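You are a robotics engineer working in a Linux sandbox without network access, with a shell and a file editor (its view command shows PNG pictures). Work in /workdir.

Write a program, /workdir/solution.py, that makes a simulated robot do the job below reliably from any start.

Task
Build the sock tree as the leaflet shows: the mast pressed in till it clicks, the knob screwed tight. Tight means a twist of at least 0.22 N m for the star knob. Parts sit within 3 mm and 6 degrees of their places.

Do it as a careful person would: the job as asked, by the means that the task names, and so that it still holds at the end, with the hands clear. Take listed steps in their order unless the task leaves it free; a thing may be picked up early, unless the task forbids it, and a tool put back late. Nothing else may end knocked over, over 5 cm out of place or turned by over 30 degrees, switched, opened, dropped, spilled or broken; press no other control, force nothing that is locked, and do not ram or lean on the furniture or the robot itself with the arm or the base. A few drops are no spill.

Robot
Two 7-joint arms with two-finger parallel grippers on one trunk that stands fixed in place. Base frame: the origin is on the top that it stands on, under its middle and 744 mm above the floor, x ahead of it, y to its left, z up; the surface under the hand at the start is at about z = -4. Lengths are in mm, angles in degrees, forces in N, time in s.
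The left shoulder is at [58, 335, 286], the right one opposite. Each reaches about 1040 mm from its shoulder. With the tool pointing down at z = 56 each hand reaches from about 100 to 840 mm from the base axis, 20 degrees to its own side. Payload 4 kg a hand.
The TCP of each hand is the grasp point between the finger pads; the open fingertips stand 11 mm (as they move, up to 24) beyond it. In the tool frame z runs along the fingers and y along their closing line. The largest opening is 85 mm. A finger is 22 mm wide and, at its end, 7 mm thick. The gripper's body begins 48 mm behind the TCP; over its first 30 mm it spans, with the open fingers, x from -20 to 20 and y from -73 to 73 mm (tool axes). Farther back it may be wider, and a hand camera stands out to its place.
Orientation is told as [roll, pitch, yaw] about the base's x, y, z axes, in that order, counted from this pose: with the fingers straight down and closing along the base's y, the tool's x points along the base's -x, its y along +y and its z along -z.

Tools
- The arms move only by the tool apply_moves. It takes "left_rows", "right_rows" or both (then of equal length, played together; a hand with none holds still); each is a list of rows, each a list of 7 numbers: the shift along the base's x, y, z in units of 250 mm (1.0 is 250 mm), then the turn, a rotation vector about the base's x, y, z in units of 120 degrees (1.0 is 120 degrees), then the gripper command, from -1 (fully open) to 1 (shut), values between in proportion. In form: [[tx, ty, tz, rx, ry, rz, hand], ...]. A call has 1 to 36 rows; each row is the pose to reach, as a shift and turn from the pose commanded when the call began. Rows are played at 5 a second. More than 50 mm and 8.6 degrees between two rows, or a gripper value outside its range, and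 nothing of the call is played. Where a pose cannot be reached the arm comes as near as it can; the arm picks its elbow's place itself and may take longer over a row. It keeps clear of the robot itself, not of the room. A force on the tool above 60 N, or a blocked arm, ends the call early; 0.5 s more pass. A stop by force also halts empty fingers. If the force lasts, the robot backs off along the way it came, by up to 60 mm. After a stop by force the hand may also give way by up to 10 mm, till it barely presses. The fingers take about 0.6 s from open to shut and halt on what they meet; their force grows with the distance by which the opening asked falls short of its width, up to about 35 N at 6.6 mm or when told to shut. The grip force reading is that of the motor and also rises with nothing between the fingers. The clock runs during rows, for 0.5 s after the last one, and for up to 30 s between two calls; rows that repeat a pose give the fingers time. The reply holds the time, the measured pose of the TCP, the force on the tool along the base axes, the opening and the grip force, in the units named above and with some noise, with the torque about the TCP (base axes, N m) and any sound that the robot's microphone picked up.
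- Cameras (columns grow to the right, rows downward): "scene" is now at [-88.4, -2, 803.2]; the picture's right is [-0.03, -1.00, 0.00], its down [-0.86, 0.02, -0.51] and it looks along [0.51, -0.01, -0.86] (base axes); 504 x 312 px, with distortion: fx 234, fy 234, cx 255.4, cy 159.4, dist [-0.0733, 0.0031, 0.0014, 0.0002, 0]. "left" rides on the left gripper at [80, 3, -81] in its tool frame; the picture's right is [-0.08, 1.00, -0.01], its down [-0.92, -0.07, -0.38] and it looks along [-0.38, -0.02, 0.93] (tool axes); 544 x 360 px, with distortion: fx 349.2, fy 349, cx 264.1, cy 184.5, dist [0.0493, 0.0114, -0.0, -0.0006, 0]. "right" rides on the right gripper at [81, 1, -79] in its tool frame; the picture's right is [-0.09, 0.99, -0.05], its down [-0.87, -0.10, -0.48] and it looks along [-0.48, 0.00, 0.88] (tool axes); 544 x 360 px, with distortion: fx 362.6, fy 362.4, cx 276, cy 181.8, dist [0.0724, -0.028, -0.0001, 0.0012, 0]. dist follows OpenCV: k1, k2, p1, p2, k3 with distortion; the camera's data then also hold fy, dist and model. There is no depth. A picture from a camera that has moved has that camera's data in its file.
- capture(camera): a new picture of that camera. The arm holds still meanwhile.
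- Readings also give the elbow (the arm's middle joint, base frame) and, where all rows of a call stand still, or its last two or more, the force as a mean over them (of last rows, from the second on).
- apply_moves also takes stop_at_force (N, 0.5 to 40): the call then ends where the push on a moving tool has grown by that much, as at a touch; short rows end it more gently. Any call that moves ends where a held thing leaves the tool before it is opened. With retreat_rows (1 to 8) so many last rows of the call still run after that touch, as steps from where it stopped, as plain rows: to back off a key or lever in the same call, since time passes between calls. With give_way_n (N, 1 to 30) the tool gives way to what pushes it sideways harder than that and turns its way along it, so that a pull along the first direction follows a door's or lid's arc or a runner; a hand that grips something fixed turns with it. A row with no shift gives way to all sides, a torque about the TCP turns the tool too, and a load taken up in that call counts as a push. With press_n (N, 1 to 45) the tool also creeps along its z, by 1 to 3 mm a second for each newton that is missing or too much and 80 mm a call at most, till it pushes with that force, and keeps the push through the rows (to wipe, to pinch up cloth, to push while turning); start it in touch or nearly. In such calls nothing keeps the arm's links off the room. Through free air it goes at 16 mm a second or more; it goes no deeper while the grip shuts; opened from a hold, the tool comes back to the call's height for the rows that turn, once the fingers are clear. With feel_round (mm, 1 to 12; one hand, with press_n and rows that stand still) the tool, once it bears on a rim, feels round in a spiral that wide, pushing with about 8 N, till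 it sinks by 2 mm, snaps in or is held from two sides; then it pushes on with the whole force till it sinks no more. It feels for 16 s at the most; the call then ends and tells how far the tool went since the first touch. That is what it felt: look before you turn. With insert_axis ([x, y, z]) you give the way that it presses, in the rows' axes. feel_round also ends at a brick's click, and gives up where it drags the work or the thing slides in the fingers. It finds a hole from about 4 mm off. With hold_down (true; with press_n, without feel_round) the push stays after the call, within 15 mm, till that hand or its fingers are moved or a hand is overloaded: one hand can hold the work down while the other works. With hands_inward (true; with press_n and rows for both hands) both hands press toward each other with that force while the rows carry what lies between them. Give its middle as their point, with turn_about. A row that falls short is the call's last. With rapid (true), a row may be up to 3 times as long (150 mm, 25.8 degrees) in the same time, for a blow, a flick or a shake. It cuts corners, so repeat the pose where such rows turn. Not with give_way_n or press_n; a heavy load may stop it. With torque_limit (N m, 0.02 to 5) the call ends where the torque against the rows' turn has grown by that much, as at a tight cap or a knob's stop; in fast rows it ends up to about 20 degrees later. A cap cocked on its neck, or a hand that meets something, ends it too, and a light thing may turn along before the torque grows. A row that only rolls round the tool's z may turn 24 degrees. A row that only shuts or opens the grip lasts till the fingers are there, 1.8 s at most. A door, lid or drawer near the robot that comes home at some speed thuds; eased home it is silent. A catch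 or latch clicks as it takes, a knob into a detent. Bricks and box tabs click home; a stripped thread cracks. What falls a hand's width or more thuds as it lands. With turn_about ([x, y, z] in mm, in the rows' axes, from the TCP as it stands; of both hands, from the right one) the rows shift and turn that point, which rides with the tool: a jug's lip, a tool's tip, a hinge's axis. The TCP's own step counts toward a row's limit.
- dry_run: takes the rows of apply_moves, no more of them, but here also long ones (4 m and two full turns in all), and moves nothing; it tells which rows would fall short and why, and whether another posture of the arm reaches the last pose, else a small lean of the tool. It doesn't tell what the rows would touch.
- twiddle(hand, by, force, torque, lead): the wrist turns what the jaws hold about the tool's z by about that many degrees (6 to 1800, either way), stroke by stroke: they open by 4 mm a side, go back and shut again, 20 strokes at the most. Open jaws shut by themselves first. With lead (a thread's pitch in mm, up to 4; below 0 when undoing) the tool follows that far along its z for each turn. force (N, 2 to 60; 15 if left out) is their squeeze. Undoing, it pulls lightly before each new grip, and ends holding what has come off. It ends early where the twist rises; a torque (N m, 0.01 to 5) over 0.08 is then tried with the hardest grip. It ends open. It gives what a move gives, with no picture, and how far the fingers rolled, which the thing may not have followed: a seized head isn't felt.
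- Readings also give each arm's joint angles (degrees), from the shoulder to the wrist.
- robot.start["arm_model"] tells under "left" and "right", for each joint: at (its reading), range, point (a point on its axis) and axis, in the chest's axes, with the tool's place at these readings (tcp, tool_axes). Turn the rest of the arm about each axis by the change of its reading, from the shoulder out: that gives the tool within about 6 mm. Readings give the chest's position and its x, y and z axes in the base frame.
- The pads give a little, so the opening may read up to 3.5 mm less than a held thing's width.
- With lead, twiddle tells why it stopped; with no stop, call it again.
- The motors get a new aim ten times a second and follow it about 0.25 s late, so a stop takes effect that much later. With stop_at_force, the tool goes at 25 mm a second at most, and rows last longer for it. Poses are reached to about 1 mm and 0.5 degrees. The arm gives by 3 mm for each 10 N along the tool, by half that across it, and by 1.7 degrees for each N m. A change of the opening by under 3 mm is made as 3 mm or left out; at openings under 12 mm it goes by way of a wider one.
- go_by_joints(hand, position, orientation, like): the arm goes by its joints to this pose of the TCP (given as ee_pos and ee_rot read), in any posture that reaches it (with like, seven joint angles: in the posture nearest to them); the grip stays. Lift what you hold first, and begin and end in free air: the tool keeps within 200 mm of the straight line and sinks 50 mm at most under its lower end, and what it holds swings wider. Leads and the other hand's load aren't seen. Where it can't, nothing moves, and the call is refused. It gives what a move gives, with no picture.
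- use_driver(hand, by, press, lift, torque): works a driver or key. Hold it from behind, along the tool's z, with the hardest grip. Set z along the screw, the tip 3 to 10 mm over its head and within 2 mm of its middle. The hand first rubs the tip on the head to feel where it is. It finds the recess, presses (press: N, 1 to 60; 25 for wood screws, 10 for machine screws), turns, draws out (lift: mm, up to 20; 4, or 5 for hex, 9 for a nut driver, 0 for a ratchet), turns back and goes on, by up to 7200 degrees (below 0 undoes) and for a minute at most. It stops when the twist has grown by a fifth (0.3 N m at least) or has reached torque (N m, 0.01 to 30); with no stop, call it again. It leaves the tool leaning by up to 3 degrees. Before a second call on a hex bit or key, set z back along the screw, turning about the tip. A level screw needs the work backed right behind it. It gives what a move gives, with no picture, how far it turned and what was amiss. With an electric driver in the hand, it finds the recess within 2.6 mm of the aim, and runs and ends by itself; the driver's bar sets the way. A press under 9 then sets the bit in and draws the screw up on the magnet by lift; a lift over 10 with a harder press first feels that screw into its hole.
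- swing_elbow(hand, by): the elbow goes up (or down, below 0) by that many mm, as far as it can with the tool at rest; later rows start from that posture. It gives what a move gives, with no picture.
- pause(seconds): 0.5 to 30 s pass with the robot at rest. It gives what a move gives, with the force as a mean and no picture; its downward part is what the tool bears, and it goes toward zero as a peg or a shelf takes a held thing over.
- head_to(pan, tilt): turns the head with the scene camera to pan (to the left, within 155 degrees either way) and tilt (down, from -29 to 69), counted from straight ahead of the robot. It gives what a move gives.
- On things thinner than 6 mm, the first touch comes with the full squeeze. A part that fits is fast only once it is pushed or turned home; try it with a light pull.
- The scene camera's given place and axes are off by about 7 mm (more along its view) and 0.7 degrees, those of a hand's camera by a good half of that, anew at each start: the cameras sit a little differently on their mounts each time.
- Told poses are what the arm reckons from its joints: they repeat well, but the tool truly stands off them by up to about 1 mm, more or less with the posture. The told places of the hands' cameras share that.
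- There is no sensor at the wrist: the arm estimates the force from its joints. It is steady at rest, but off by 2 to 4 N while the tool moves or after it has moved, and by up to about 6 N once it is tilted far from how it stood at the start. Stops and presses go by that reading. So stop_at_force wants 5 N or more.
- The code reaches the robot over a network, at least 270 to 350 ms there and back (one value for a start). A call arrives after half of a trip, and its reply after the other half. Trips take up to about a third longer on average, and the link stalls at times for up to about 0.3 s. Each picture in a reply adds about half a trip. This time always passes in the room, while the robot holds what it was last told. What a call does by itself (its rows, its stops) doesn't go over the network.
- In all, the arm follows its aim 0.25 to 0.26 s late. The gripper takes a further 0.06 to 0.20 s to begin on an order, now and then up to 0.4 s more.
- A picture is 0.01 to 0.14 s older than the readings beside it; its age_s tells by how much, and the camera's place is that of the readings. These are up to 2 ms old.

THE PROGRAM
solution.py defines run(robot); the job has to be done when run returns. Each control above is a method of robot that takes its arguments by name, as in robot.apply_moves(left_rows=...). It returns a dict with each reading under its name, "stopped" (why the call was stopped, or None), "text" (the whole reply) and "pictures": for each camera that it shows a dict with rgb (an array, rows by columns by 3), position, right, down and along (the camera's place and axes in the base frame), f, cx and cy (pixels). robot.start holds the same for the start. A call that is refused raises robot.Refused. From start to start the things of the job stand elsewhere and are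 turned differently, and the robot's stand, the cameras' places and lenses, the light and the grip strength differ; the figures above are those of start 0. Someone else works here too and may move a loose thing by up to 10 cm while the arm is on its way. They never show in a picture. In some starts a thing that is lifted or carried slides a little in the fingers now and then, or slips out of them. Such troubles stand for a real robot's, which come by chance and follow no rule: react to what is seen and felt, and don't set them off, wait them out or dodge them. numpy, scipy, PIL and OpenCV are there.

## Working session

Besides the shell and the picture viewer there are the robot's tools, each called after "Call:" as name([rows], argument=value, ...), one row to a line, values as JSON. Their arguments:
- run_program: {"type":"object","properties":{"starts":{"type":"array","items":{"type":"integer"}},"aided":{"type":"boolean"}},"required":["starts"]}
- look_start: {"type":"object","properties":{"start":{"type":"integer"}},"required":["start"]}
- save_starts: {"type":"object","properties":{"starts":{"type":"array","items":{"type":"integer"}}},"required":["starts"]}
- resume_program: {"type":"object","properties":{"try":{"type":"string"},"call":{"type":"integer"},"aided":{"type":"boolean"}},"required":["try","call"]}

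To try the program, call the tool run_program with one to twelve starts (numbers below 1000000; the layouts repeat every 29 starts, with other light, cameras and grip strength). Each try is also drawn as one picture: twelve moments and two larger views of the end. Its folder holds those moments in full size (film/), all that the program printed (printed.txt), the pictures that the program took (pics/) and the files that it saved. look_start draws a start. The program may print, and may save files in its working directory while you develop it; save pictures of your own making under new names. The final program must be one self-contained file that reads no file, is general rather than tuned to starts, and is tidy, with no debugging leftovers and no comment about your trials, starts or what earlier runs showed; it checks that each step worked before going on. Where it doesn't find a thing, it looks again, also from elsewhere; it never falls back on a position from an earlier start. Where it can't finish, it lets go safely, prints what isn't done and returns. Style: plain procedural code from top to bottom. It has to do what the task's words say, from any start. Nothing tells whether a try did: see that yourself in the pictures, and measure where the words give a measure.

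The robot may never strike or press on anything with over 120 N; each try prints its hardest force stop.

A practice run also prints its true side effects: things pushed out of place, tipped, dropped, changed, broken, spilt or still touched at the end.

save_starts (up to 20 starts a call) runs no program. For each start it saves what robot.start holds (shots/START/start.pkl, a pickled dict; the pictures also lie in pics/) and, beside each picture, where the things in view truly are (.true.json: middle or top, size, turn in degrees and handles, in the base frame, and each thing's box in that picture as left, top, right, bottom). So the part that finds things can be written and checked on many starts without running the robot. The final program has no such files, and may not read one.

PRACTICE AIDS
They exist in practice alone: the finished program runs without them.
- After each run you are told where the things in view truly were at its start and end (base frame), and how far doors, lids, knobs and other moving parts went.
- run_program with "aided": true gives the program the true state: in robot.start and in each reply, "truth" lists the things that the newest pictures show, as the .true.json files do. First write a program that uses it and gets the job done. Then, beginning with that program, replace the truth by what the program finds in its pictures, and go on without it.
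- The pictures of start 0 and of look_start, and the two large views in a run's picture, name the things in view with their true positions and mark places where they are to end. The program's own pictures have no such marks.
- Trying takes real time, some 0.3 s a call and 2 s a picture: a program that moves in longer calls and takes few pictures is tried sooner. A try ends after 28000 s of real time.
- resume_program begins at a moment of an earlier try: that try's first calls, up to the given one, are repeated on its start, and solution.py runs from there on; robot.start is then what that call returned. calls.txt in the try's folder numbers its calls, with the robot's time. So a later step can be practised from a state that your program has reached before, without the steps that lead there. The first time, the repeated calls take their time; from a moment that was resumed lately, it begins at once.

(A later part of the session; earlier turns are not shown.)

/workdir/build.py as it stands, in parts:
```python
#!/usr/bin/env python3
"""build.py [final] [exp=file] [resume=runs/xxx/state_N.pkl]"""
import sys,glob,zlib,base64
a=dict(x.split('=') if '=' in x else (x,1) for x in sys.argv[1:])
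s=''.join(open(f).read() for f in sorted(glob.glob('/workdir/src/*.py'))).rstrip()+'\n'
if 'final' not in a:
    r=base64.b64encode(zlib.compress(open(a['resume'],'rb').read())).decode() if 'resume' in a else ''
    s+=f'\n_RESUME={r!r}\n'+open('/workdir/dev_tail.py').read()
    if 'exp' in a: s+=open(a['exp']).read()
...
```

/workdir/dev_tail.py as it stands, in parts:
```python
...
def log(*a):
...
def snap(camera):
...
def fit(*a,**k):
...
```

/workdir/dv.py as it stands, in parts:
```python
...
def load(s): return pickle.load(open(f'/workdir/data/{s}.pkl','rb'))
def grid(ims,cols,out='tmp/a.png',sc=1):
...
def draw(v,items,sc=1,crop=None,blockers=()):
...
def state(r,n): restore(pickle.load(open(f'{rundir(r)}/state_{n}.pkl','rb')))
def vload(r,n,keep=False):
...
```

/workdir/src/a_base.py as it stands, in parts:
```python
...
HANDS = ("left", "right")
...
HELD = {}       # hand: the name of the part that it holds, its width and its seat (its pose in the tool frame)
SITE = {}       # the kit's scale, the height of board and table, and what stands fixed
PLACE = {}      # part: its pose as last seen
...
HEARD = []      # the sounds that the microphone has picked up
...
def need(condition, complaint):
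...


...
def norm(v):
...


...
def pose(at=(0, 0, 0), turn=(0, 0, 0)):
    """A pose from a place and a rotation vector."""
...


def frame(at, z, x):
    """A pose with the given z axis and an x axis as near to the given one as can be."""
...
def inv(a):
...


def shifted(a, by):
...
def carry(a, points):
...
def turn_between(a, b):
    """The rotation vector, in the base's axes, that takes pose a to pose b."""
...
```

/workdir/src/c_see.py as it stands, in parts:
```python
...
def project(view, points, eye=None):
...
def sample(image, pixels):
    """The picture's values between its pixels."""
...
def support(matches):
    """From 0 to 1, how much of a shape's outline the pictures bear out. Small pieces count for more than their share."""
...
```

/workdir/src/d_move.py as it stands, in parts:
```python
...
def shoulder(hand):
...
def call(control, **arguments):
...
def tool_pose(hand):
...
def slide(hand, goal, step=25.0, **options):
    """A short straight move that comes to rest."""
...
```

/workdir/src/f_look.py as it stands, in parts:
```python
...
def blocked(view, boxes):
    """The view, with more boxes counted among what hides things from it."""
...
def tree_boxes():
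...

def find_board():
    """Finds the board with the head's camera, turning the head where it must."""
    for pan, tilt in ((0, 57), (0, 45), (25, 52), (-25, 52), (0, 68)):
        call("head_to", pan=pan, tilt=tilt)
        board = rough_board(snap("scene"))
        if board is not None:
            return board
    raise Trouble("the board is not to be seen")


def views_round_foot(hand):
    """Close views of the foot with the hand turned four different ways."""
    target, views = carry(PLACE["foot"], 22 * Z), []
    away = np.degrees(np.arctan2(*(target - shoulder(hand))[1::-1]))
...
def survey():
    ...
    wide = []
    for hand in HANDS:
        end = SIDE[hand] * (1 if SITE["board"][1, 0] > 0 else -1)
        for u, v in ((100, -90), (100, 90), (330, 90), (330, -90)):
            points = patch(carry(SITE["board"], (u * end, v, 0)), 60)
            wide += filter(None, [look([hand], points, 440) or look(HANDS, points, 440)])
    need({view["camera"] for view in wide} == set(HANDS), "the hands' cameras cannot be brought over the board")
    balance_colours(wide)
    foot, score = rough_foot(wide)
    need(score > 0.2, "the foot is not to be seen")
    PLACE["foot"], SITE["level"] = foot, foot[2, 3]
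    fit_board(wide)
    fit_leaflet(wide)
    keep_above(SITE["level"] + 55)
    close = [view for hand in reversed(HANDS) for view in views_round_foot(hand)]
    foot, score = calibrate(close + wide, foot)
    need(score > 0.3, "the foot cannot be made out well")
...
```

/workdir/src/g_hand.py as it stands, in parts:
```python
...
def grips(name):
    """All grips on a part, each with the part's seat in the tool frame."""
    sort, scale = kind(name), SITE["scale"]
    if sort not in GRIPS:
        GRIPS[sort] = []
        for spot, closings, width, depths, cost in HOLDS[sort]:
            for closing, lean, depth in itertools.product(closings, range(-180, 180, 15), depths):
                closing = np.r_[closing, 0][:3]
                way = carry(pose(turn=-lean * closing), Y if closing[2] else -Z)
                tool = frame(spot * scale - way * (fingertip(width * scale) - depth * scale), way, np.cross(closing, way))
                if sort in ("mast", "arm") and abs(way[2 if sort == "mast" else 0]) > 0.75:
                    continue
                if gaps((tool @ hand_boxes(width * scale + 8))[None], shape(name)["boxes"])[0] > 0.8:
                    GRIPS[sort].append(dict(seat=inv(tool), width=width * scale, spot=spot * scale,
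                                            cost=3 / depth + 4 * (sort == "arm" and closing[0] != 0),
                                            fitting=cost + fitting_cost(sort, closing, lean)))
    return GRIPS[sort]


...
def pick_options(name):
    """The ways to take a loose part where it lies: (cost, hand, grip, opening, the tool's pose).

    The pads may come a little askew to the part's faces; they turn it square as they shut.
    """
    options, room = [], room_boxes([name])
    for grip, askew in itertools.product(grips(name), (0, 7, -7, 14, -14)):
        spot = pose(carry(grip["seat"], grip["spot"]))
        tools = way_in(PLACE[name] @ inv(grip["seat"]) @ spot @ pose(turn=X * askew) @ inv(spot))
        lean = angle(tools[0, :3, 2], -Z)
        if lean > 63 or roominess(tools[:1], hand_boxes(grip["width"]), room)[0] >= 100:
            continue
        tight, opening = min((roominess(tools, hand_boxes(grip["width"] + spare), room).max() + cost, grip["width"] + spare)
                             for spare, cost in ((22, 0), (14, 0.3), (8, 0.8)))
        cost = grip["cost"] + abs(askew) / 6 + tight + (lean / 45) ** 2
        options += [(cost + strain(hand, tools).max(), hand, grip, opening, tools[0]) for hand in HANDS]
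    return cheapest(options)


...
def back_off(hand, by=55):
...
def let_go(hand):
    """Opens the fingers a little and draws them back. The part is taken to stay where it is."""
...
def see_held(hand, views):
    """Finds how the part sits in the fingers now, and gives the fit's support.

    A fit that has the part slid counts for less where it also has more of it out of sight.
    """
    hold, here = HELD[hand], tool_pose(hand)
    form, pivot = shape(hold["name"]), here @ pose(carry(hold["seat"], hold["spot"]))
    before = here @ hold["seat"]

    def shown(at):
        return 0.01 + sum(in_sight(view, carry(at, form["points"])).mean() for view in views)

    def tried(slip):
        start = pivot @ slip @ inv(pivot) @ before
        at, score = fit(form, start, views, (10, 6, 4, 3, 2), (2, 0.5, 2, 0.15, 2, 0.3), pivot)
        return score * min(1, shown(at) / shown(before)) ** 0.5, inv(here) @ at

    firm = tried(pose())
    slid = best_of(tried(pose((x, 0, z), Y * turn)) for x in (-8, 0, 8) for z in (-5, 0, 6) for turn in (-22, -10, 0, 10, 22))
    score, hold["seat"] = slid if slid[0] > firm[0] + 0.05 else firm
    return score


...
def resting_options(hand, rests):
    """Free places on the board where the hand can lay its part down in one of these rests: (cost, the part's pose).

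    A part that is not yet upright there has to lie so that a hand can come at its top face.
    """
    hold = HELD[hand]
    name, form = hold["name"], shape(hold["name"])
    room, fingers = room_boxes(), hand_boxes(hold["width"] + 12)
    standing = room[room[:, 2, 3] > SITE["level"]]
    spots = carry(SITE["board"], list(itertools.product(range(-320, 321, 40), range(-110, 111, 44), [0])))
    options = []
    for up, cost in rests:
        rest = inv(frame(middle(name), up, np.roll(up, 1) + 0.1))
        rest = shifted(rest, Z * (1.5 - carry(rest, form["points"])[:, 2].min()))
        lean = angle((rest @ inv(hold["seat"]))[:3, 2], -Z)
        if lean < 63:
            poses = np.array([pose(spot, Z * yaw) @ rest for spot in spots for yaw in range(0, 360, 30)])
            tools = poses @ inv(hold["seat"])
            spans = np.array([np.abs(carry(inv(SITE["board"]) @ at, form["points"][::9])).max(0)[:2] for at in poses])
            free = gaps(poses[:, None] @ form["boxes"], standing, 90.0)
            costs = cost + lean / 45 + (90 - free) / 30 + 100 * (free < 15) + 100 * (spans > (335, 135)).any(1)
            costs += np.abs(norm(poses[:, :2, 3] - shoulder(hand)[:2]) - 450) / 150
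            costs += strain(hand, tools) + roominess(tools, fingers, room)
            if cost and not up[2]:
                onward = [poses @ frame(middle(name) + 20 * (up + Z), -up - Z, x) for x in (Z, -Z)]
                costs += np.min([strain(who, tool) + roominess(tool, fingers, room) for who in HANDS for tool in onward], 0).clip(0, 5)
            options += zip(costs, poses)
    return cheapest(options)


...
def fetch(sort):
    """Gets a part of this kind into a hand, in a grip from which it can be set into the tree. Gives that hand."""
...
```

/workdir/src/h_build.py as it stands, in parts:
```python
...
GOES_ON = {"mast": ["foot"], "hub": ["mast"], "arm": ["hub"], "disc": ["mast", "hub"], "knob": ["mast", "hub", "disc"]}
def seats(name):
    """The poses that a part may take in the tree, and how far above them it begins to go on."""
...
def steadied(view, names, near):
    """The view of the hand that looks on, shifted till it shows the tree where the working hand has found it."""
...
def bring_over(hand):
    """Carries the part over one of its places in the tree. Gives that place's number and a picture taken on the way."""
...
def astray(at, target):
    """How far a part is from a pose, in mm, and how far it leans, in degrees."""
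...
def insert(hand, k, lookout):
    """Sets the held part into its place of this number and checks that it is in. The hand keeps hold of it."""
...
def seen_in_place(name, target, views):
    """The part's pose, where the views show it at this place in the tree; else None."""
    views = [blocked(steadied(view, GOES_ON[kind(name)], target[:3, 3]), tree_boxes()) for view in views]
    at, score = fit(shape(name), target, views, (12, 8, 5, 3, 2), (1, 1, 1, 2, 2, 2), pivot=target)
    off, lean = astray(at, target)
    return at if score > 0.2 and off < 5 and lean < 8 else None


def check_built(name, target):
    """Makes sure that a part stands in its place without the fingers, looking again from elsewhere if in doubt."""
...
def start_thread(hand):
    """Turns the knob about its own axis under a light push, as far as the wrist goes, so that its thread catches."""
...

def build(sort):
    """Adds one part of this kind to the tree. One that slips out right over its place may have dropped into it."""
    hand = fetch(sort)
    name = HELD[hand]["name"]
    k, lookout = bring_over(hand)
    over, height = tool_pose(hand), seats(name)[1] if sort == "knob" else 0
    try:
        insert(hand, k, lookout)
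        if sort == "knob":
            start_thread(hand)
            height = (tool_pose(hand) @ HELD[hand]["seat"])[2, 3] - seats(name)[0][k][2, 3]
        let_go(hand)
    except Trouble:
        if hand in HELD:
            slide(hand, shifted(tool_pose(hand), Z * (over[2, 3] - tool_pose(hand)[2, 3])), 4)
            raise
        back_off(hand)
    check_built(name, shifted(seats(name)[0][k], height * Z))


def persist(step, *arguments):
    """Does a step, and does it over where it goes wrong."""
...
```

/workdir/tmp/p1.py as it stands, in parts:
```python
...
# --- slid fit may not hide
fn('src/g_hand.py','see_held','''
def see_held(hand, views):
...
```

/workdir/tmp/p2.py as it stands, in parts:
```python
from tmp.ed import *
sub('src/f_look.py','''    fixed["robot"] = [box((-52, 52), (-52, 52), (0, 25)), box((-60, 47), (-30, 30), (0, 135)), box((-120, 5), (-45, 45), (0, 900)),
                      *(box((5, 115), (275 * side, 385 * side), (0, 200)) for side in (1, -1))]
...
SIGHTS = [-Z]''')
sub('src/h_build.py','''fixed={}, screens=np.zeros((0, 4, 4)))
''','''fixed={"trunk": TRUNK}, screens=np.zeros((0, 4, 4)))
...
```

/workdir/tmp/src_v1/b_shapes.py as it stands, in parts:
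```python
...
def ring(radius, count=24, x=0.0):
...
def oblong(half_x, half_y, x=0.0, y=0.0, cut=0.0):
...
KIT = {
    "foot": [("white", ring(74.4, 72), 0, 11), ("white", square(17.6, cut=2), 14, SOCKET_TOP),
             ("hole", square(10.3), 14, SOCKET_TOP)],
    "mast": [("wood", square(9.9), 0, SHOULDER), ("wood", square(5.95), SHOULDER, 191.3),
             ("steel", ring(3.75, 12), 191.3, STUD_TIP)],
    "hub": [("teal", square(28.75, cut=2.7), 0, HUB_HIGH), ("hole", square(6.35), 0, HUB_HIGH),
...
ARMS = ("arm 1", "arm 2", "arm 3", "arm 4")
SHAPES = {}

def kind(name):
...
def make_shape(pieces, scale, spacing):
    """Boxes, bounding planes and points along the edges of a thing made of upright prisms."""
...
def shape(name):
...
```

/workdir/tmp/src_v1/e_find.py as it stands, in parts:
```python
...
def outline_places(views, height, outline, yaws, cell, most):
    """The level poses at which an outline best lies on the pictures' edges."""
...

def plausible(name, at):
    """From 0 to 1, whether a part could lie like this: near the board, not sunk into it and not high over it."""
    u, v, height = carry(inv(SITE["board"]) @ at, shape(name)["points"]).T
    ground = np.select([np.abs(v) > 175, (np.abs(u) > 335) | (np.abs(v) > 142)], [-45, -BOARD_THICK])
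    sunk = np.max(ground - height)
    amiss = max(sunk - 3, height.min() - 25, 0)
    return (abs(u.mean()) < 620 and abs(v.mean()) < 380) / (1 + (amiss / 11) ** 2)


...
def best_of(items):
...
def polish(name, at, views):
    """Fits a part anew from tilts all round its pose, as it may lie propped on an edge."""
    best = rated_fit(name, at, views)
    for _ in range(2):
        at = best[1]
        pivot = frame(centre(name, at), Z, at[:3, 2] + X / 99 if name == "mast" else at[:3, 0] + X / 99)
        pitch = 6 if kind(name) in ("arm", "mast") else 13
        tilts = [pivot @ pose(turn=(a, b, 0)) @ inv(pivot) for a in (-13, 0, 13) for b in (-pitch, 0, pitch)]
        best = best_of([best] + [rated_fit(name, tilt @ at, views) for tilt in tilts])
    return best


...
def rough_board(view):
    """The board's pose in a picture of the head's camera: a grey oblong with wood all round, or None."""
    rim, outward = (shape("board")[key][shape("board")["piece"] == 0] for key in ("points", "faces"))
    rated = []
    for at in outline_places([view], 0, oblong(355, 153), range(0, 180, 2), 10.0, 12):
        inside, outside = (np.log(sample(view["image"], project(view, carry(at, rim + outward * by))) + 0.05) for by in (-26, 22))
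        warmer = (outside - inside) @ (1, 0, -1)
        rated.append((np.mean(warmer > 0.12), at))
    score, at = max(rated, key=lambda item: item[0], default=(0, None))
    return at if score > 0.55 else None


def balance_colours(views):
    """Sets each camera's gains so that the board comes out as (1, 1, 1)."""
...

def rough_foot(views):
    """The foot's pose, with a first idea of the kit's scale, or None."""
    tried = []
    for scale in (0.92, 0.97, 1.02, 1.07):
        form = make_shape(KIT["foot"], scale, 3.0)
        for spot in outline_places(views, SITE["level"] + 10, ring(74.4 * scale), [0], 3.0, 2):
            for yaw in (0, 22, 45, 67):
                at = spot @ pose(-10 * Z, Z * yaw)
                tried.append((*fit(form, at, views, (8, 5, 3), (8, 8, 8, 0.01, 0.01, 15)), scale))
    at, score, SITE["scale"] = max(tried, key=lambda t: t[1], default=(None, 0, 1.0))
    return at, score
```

```bash
cd /workdir && cat > tmp/t31.py <<'EOF'
from dv import *
import os
state('019_start10',378); print([(i,h) for i,h in enumerate(HEARD) if h!='None'])
def boards(view):
    rim, outward = (shape("board")[key][shape("board")["piece"] == 0] for key in ("points", "faces"))
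    rated = []
    for at in outline_places([view], 0, oblong(355, 153), range(0, 180, 2), 10.0, 12):
        inside, outside = (np.log(sample(view["image"], project(view, carry(at, rim + outward * by))) + 0.05) for by in (-26, 22))
        warmer = (outside - inside) @ (1, 0, -1)
        rated.append((np.mean(warmer > 0.12), at))
    return sorted(rated,key=lambda t:-t[0])
ims=[]
for n in range(1,14):
    v=vload('019_start10',n)
    if v['camera']=='scene':
        r=boards(v); print(n,[(round(s,2),a[:2,3].round()) for s,a in r[:4]])
        ims.append(draw(v,[(shape('board'),r[0][1])],1))
grid(ims,2)
for d in sorted(glob.glob('runs/01[89]_*')):
    v=vload(d,1); r=boards(v); b=[t for t in pickle.load(open(d+'/v002.pkl','rb'))['truth'] if 'board' in t['name']]
    print(d[5:],[(float(round(s,2)),a[:2,3].round()) for s,a in r[:3]],b[0]['centre'] if b else '')
EOF
./py tmp/t31.py | sed 's/array//g'
```

```text
[(70, 'snap')]
1 [(np.float64(0.93), ([569., -10.])), (np.float64(0.77), ([ 909., -280.])), (np.float64(0.67), ([ 919., -140.])), (np.float64(0.63), ([ 559., -230.]))]
10 [(np.float64(0.93), ([569., -10.])), (np.float64(0.77), ([ 909., -280.])), (np.float64(0.68), ([ 919., -140.])), (np.float64(0.63), ([ 559., -230.]))]
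018_start0 [(0.96, ([453.,  20.])), (0.58, ([ 643., -110.])), (0.49, ([263., 160.]))] [460.0, 17.0, 11.0]
018_start1 [(0.93, ([445., -30.])), (0.63, ([ 425., -240.])), (0.48, ([465., 210.]))] [440.0, -37.0, 8.0]
018_start11 [(0.98, ([576.,  50.])), (0.75, ([ 956., -100.])), (0.63, ([926.,  50.]))] [564.0, 30.0, 14.0]
018_start13 [(0.92, ([604., -50.])), (0.6, ([ 594., -270.])), (0.46, ([614., 210.]))] [581.0, -60.0, 13.0]
018_start17 [(0.97, ([596., 100.])), (0.59, ([ 576., -120.])), (0.56, ([ 916., -240.]))] [588.0, 83.0, 9.0]
018_start22 [(0.98, ([500., -50.])), (0.59, ([ 300., -110.])), (0.52, ([720.,  10.]))] [501.0, -66.0, 8.0]
018_start7 [(0.94, ([ 510., -150.])), (0.57, ([ 300., -170.])), (0.44, ([ 800., -120.]))] [503.0, -149.0, 6.0]
018_start8 [(0.93, ([523., -20.])), (0.73, ([ 903., -190.])), (0.64, ([883., -40.]))] [530.0, -2.0, 7.0]
019_start10 [(0.93, ([569., -10.])), (0.77, ([ 909., -280.])), (0.67, ([ 919., -140.]))] [564.0, -21.0, 12.0]
019_start12 [(0.96, ([568., -80.])), (0.59, ([ 588., -280.])), (0.58, ([ 578., -190.]))] [589.0, -77.0, 7.0]
019_start14 [(0.91, ([439., -10.])), (0.59, ([ 579., -150.])), (0.5, ([319., 140.]))] [445.0, -6.0, 14.0]
019_start15 [(0.87, ([505.,  50.])), (0.62, ([495., 150.])), (0.55, ([ 525., -190.]))] [493.0, 24.0, 12.0]
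019_start16 [(0.95, ([485., -40.])), (0.6, ([ 615., -220.])), (0.5, ([345., 150.]))] [472.0, -46.0, 15.0]
019_start18 [(0.96, ([520., -30.])), (0.75, ([ 890., -210.])), (0.65, ([880., -50.]))] [534.0, -57.0, 9.0]
019_start19 [(0.9, ([488.,   0.])), (0.51, ([418.,  80.])), (0.51, ([ 618., -160.]))] [494.0, 7.0, 10.0]
019_start3 [(0.89, ([ 434., -100.])), (0.54, ([ 384., -310.])), (0.52, ([ 414., -210.]))] [445.0, -90.0, 6.0]
019_start4 [(0.91, ([461., -10.])), (0.52, ([ 581., -170.])), (0.51, ([341., 140.]))] [465.0, -22.0, 13.0]
019_start5 [(0.97, ([482.,   0.])), (0.62, ([ 502., -210.])), (0.46, ([472., 240.]))] [476.0, -7.0, 9.0]
019_start6 [(0.98, ([479., -30.])), (0.62, ([ 639., -160.])), (0.56, ([369.,  60.]))] [468.0, -29.0, 10.0]
019_start9 [(0.92, ([591., -70.])), (0.61, ([ 951., -220.])), (0.57, ([ 611., -270.]))] [594.0, -72.0, 13.0]
```

View /workdir/tmp/a.png

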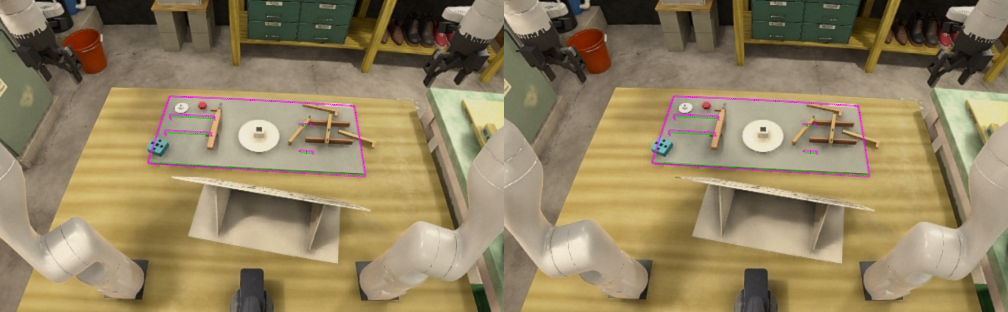

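```bash
cd /workdir && for s in 4 16; do grep -m1 "did not come between" -B9 -A12 runs/019_start$s/log.txt | grep -v "CHECKP\| look(\|update_pl" | cut -c1-230; echo; done; grep -B12 "inplace arm 0.2\|inplace knob 0.24" runs/019_*/log.txt | grep "inplace\|astray\|check_built" | cut -c1-200
```

```text
[199 t497]    detect(arm, [view75, view76]) -> [[0.64, <[ 648.3 -264.    27.2] z[  7 -20  98] x[ 28 -94 -21]>], [0.50, <[ 731.9 -373.2    1. ] z[ 99 -16  -4] x[16 98  8]>]] 
[199 t497]  options 213 [('2.86', 'right', '[45.3  0.   6.3]', '1.50'), ('2.99', 'right', '[45.3  0.   6.3]', '1.50'), ('3.36', 'right', '[45.3  0.   6.3]', '1.50')]
[202 t509]  unmoved(arm 3, view77) -> True 
[202 t509]  grasp(right, arm 3, {..}, <[ 661.3 -307.2   34.9] z[   0   -5 -100] x[-29  96  -5]>)
[203 t509]   > apply_moves {'stop_at_force': 9} STOP: stopped in row 11 (right hand): the force on the tool changed by as much as was asked; the commanded pose now lies on the row's line, as far along as the tool got  ([661.6, -30
[204 t514]  -> False
[204 t514]  TROUBLE the arm did not come between the fingers
[204 t514] build(arm)
[204 t514]  locate(arm 3)
[208 t521]    detect(arm, [view78, view79]) -> [[0.62, <[ 648.6 -262.4   29.9] z[  4 -20  98] x[ 28 -94 -20]>]] 
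[208 t521]  options 280 [('2.78', 'right', '[25.9  0.   6.3]', '0.00'), ('3.22', 'right', '[25.9  0.   6.3]', '0.00'), ('3.42', 'right', '[45.3  0.   6.3]', '1.50')]
[211 t531]  unmoved(arm 3, view80) -> True 
[211 t531]  grasp(right, arm 3, {..}, <[ 657.7 -286.3   50.4] z[ -8  -8 -99] x[-28  96  -6]>)

[314 t774]    detect(knob, [view116, view117]) -> [[0.69, <[390.1 180.4   9. ] z[  0   0 100] x[99 11  0]>]] 
[314 t774]  options 357 [('0.36', 'right', '[ 0.   0.  13.2]', '0'), ('0.36', 'right', '[ 0.   0.  13.2]', '0'), ('0.36', 'right', '[ 0.   0.  13.2]', '0')]
[317 t783]  unmoved(knob, view118) -> True 
[317 t783]  grasp(right, knob, {..}, <[390.2 180.3  36.2] z[   0    0 -100] x[-59  80   0]>)
[318 t783]   > apply_moves {'stop_at_force': 9} STOP: None  ([389.4, 180.0, 35.6], 'F', [-0.7, -1.0, -0.7], 'M', [0.15, -0.18, -0.03], 'w', 56.0)
[319 t789]   shut 0.0 29.8 [-1.8, -1.3, -2.2]
[321 t792]  -> False
[321 t792]  TROUBLE the knob did not come between the fingers
[321 t792] build(knob)
[321 t792]  locate(knob)
[325 t797]    detect(knob, [view119, view120]) -> [[0.64, <[333.9 167.7   9.7] z[  4   0 100] x[99 11 -4]>]] 
[325 t797]  options 340 [('0.36', 'right', '[ 0.   0.  13.2]', '0'), ('0.36', 'right', '[ 0.   0.  13.2]', '0'), ('0.36', 'right', '[ 0.   0.  13.2]', '0')]
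[327 t804]  unmoved(knob, view121) -> True 
[327 t804]  grasp(right, knob, {..}, <[335.  167.7  36.9] z[  -4    0 -100] x[-60  80   2]>)

runs/019_start14/log.txt-[343 t834]   astray(<[426.2 -26.5 261.6] z[ -1   1 100] x[96 28  0]>, <[426.5 -26.9 254.9] z[  0   0 100] x[96 27  0]>) -> [6.69, 0.52] 
runs/019_start14/log.txt-[346 t848]  check_built(knob, <[426.5 -26.9 260.8] z[  0   0 100] x[96 27  0]>)
runs/019_start14/log.txt-[348 t848]   astray(<[425.8 -27.  261. ] z[  1   0 100] x[96 27 -1]>, <[426.5 -26.9 260.8] z[  0   0 100] x[96 27  0]>) -> [0.64, 0.37] 
runs/019_start14/log.txt:[348 t848]      inplace knob 0.24 True
runs/019_start19/log.txt-[333 t773]   astray(<[472.  -11.2 269.8] z[  0   0 100] x[75 66  0]>, <[472.1 -10.7 262.2] z[  0   0 100] x[76 65  0]>) -> [7.56, 0.34] 
runs/019_start19/log.txt-[336 t792]  check_built(knob, <[472.1 -10.7 268.8] z[  0   0 100] x[76 65  0]>)
runs/019_start19/log.txt-[338 t792]   astray(<[472.8 -11.3 268.7] z[ -2   0 100] x[76 65  1]>, <[472.1 -10.7 268.8] z[  0   0 100] x[76 65  0]>) -> [0.91, 0.98] 
runs/019_start19/log.txt:[338 t792]      inplace knob 0.24 True
```

```bash
cd /workdir && grep -B3 "inplace arm . 0.[23]" runs/019_*/log.txt | grep "inplace\|astray\|check_built" | cut -c1-200; for f in $(grep -l "inplace arm . 0.[23]" runs/019_*/log.txt); do echo $f; grep -B8 "inplace arm . 0.[23]" $f | grep see_held; done
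```

```text
runs/019_start16/log.txt-[186 t467]  check_built(arm 2, <[432.1 -73.5 221.5] z[  0   0 100] x[-81 -59   0]>)
runs/019_start16/log.txt-[188 t467]   astray(<[431.1 -73.4 220. ] z[ -1   0 100] x[-81 -59   0]>, <[432.1 -73.5 221.5] z[  0   0 100] x[-81 -59   0]>) -> [1.88, 0.50] 
runs/019_start16/log.txt:[188 t467]      inplace arm 2 0.25 True
runs/019_start3/log.txt-[168 t446]  check_built(arm 2, <[422.8 -65.6 206.7] z[  0   0 100] x[21 98  0]>)
runs/019_start3/log.txt-[170 t446]   astray(<[423.2 -64.6 205.6] z[  0   3 100] x[21 98 -3]>, <[422.8 -65.6 206.7] z[  0   0 100] x[21 98  0]>) -> [1.50, 1.76] 
runs/019_start3/log.txt:[170 t446]      inplace arm 2 0.33 True
runs/019_start4/log.txt-[156 t402]  check_built(arm 2, <[454.  -57.7 230.7] z[  0   0 100] x[ 62 -79   0]>)
runs/019_start4/log.txt-[158 t402]   astray(<[454.8 -57.9 230. ] z[  1   1 100] x[ 62 -78   1]>, <[454.  -57.7 230.7] z[  0   0 100] x[ 62 -79   0]>) -> [1.08, 0.84] 
runs/019_start4/log.txt:[158 t402]      inplace arm 2 0.20 False
runs/019_start6/log.txt-[141 t358]  check_built(arm 2, <[438.1 -65.3 199.5] z[  0   0 100] x[-63 -78   0]>)
runs/019_start6/log.txt-[143 t358]   astray(<[437.3 -66.1 198.2] z[ -2  -1 100] x[-64 -77  -2]>, <[438.1 -65.3 199.5] z[  0   0 100] x[-63 -78   0]>) -> [1.69, 1.20] 
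runs/019_start6/log.txt:[143 t358]      inplace arm 2 0.30 True
runs/019_start16/log.txt
[184 t459]   see_held(right, [view69, view70]) -> 0.54 3s
runs/019_start3/log.txt
[166 t438]   see_held(left, [view58, view59]) -> 0.57 3s
runs/019_start4/log.txt
[154 t395]   see_held(right, [view56, view57]) -> 0.57 
runs/019_start6/log.txt
[139 t351]   see_held(right, [view54, view55]) -> 0.52 
```

```bash
cd /workdir && cat > tmp/p3.py <<'EOF'
from tmp.ed import *
fn('src/e_find.py','rough_foot','''
def rough_foot(views):
    """The foot's pose on the board and the fit's support. Notes a first idea of the kit's scale."""
    tried = []
    for scale in (0.92, 0.97, 1.02, 1.07):
        form = make_shape(KIT["foot"], scale, 3.0)
        spots = outline_places(views, SITE["level"] + 10, ring(74.4 * scale), [0], 3.0, 30)
        for spot in [spot for spot in spots if on_board(spot[None, :3, 3], 50)][:2]:
            for yaw in (0, 22, 45, 67):
                at, score = fit(form, spot @ pose(-10 * Z, Z * yaw), views, (8, 5, 3), (8, 8, 8, 0.01, 0.01, 15))
                tried.append((score, at, scale))
    score, at, SITE["scale"] = best_of(tried + [(0, None, 1.0)])
    return at, score
''')
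sub('src/e_find.py','''def plausible(name, at):''','''def on_board(points, margin):
    return (np.abs(carry(inv(SITE["board"]), points))[:, :2] + margin < (355, 153)).all()


def plausible(name, at):''')
sub('src/g_hand.py','''            spans = np.array([np.abs(carry(inv(SITE["board"]) @ at, form["points"][::9])).max(0)[:2] for at in poses])
''','')
sub('src/g_hand.py',''' + 100 * (spans > (335, 135)).any(1)
            costs += np.abs(norm(poses[:, :2, 3] - shoulder(hand)[:2]) - 450) / 150
''','''
            costs += [0 if on_board(carry(at, form["points"][::9]), 19) else 100 for at in poses]
            costs += np.max([np.abs(norm(poses[:, :2, 3] - shoulder(who)[:2]) - 480) / 100 for who in HANDS], 0)
''')
sub('src/e_find.py','''    """The board's pose in a picture of the head's camera: a grey oblong with wood all round, or None."""''','''    """The board in a picture of the head's camera, a grey oblong with wood all round: (rating, pose)."""''')
sub('src/e_find.py','''    score, at = max(rated, key=lambda item: item[0], default=(0, None))
    return at if score > 0.55 else None''','''    return best_of(rated)''')
fn('src/f_look.py','find_board','''
def find_board():
    """Finds the board with the head's camera, turning the head where it must."""
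    seen = []
    for pan, tilt in ((0, 57), (0, 45), (25, 52), (-25, 52), (0, 68)):
        call("head_to", pan=pan, tilt=tilt)
        seen.append(rough_board(snap("scene")))
        if seen[-1][0] > 0.82:
            break
    rating, board = best_of(seen)
    need(rating > 0.55, "the board is not to be seen")
    return board
''')
sub('src/g_hand.py','''    The pads may come a little askew to the part's faces; they turn it square as they shut.''','''    The pads may come a little askew to the faces of a slim part; they turn it square as they shut.''')
sub('src/g_hand.py','''itertools.product(grips(name), (0, 7, -7, 14, -14)):''','''itertools.product(grips(name), (0, 7, -7, 14, -14) if kind(name) in SLIM else [0]):''')
sub('src/g_hand.py','''("mast", "arm")''','SLIM')
sub('src/e_find.py','''("arm", "mast")''','SLIM')
sub('src/b_shapes.py','''SHAPES = {}''','''SLIM = ("mast", "arm")
SHAPES = {}''')
sub('src/g_hand.py','''    def tried(slip):
        start = pivot @ slip @ inv(pivot) @ before
        at, score = fit(form, start, views, (10, 6, 4, 3, 2), (2, 0.5, 2, 0.15, 2, 0.3), pivot)''','''    def tried(slip, roll=0.15):
        start = pivot @ slip @ inv(pivot) @ before
        at, score = fit(form, start, views, (10, 6, 4, 3, 2), (2, 0.5, 2, roll, 2, 0.3), pivot)''')
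sub('src/g_hand.py','''    slid = best_of(tried(pose((x, 0, z), Y * turn)) for x in (-8, 0, 8) for z in (-5, 0, 6) for turn in (-22, -10, 0, 10, 22))
''','''    slips = [pose((x, 0, z), Y * turn) for x in (-8, 0, 8) for z in (-5, 0, 6) for turn in (-22, -10, 0, 10, 22)]
    slid = best_of([*map(tried, slips), *(tried(pose(turn=X * turn), 2) for turn in (-14, -7, 7, 14))])
''')
sub('src/h_build.py','''    at, score = fit(shape(name), target, views, (12, 8, 5, 3, 2), (1, 1, 1, 2, 2, 2), pivot=target)
''','''    fits = [fit(shape(name), target @ pose(turn=Y * droop), views, (12, 8, 5, 3, 2), (1, 1, 1, 2, 2, 2), target)
            for droop in (0, 2.5, 5)]
    score, at = best_of((score, at) for at, score in fits)
''')
fn('src/h_build.py','build','''
def build(sort):
    """Adds one part of this kind to the tree. One that slips out right over its place may have dropped into it."""
    hand = fetch(sort)
    name = HELD[hand]["name"]
    k, lookout = bring_over(hand)
    over, perch = tool_pose(hand), pose(Z * (seats(name)[1] if sort == "knob" else 0))
    try:
        insert(hand, k, lookout)
        if sort == "knob":
            start_thread(hand)
            turned = inv(seats(name)[0][k]) @ tool_pose(hand) @ HELD[hand]["seat"]
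            perch = frame(Z * turned[2, 3], Z, turned[:3, 0])
        let_go(hand)
    except Trouble:
        if hand in HELD:
            slide(hand, shifted(tool_pose(hand), Z * (over[2, 3] - tool_pose(hand)[2, 3])), 4)
            raise
        back_off(hand)
    check_built(name, seats(name)[0][k] @ perch)
''')
EOF
./py tmp/p3.py; cat > tmp/t32.py <<'EOF'
from dv import *
v1=vload('019_start9',126); v2=vload('019_start9',127)
near=np.array([566.,-74.9,245.3]); s0=HELD['right']['seat']
views=[blocked(v,tree_boxes()) for v in (v1,steadied(v2,GOES_ON['knob'],near))]
print(see_held('right',views),turn_between(s0,HELD['right']['seat']))
V=[vload('019_start10',n) for n in range(2,10)]; balance_colours(V); a,s=rough_foot(V); print(a[:3,3],s,SITE['scale'])
V=[vload('019_start4',n) for n in (58,59)]; t=PLACE['arm 2']
_fit=fit
import dv
def f(*a,**k):
    r=_fit(*a,**k); print(round(r[1],2),end=' '); return r
dv.fit=f
a=seen_in_place('arm 2',t,V); print(astray(a,t))
EOF
./py tmp/t32.py; grep -B14 -A3 "slipped out" runs/019_start{9,14}/log.txt | grep "apply_moves\|TROUBLE\|shut" | cut -c1-330;  grep "left the tool" runs/019_start{15,18}/log.txt | grep -v TRAVEL| cut -c1-300
```

```text
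0.5238365203106611 [15.7 -1.6  0.2]
[533.2 -14.6  10.4] 0.44228685022460223 0.92
0.46 0.62 0.2 0.55 0.55 (np.float64(1.0248892933487233), np.float64(4.918253440415218))
runs/019_start9/log.txt-[46 t135]   > apply_moves {'stop_at_force': 9} STOP: None  ([496.0, 87.8, 37.3], 'F', [1.4, -0.5, 0.7], 'M', [0.34, 0.18, -0.01], 'w', 41.6)
runs/019_start9/log.txt-[47 t140]   shut 19.6 31.7 [1.0, -1.0, 0.8]
runs/019_start9/log.txt-[48 t140]  > apply_moves {} STOP: stopped in row 6 (left hand): the held thing left the tool; the commanded pose is now the measured one  ([496.1, 88.4, 75.3], 'F', [0.6, 1.2, 0.6], 'M', [-0.1, 0.05, -0.1], 'w', 0.0)
runs/019_start9/log.txt:[48 t142]  TROUBLE the mast slipped out
runs/019_start14/log.txt-[47 t144]   > apply_moves {'stop_at_force': 9} STOP: None  ([281.3, 98.5, 40.3], 'F', [0.9, 0.8, -0.3], 'M', [-0.01, 0.08, -0.08], 'w', 42.9)
runs/019_start14/log.txt-[48 t150]   shut 20.8 24.4 [0.9, 0.7, -0.4]
runs/019_start14/log.txt-[50 t152]  > apply_moves {} STOP: stopped in row 6 (left hand): the held thing left the tool; the commanded pose is now the measured one  ([309.9, 80.0, 102.0], 'F', [0.0, 0.6, -1.0], 'M', [-0.07, 0.04, -0.25], 'w', 0.0)
runs/019_start14/log.txt:[50 t154]  TROUBLE the mast slipped out
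runs/019_start15/log.txt:[103 t262]  > apply_moves {} STOP: stopped in row 6 (left hand): the held thing left the tool; the commanded pose is now the measured one {'heard': 'thud'} ([547.9, 361.8, 243.1], 'F', [0.2, 0.2, 0.2], 'M', [-0.09, 0.0, -0.02], 'w', 0.0)
runs/019_start15/log.txt:[161 t399]  > apply_moves {} STOP: stopped in row 33 (right hand): the held thing left the tool; the commanded pose is now the measured one {'heard': 'thud'} ([485.7, -42.5, 308.8], 'F', [2.1, -1.3, 0.4], 'M', [0.37, 0.17, -0.13], 'w', 0.0)
runs/019_start15/log.txt:[272 t655]   > apply_moves {} STOP: stopped in row 7 (left hand): the held thing left the tool; the commanded pose is now the measured one  ([545.4, -96.3, 184.6], 'F', [1.2, 0.2, 0.6], 'M', [-0.03, 0.22, 0.04], 'w', 0.0)
runs/019_start18/log.txt:[90 t240]  > apply_moves {} STOP: stopped in row 5 (right hand): the held thing left the tool; the commanded pose is now the measured one {'heard': 'thud'} ([404.1, 149.0, 198.0], 'F', [-0.2, -1.4, -0.5], 'M', [0.11, -0.02, 0.04], 'w', 0.0)
runs/019_start18/log.txt:[137 t350]   > apply_moves {} STOP: stopped in row 29 (right hand): the held thing left the tool; the commanded pose is now the measured one {'heard': 'thud'} ([577.3, -159.2, 309.6], 'F', [-0.3, 0.3, 1.8], 'M', [-0.06, -0.12, 0.18], 'w', 0.0)
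```

```bash
cd /workdir && ./build.py
```

```text
1970 lines
```

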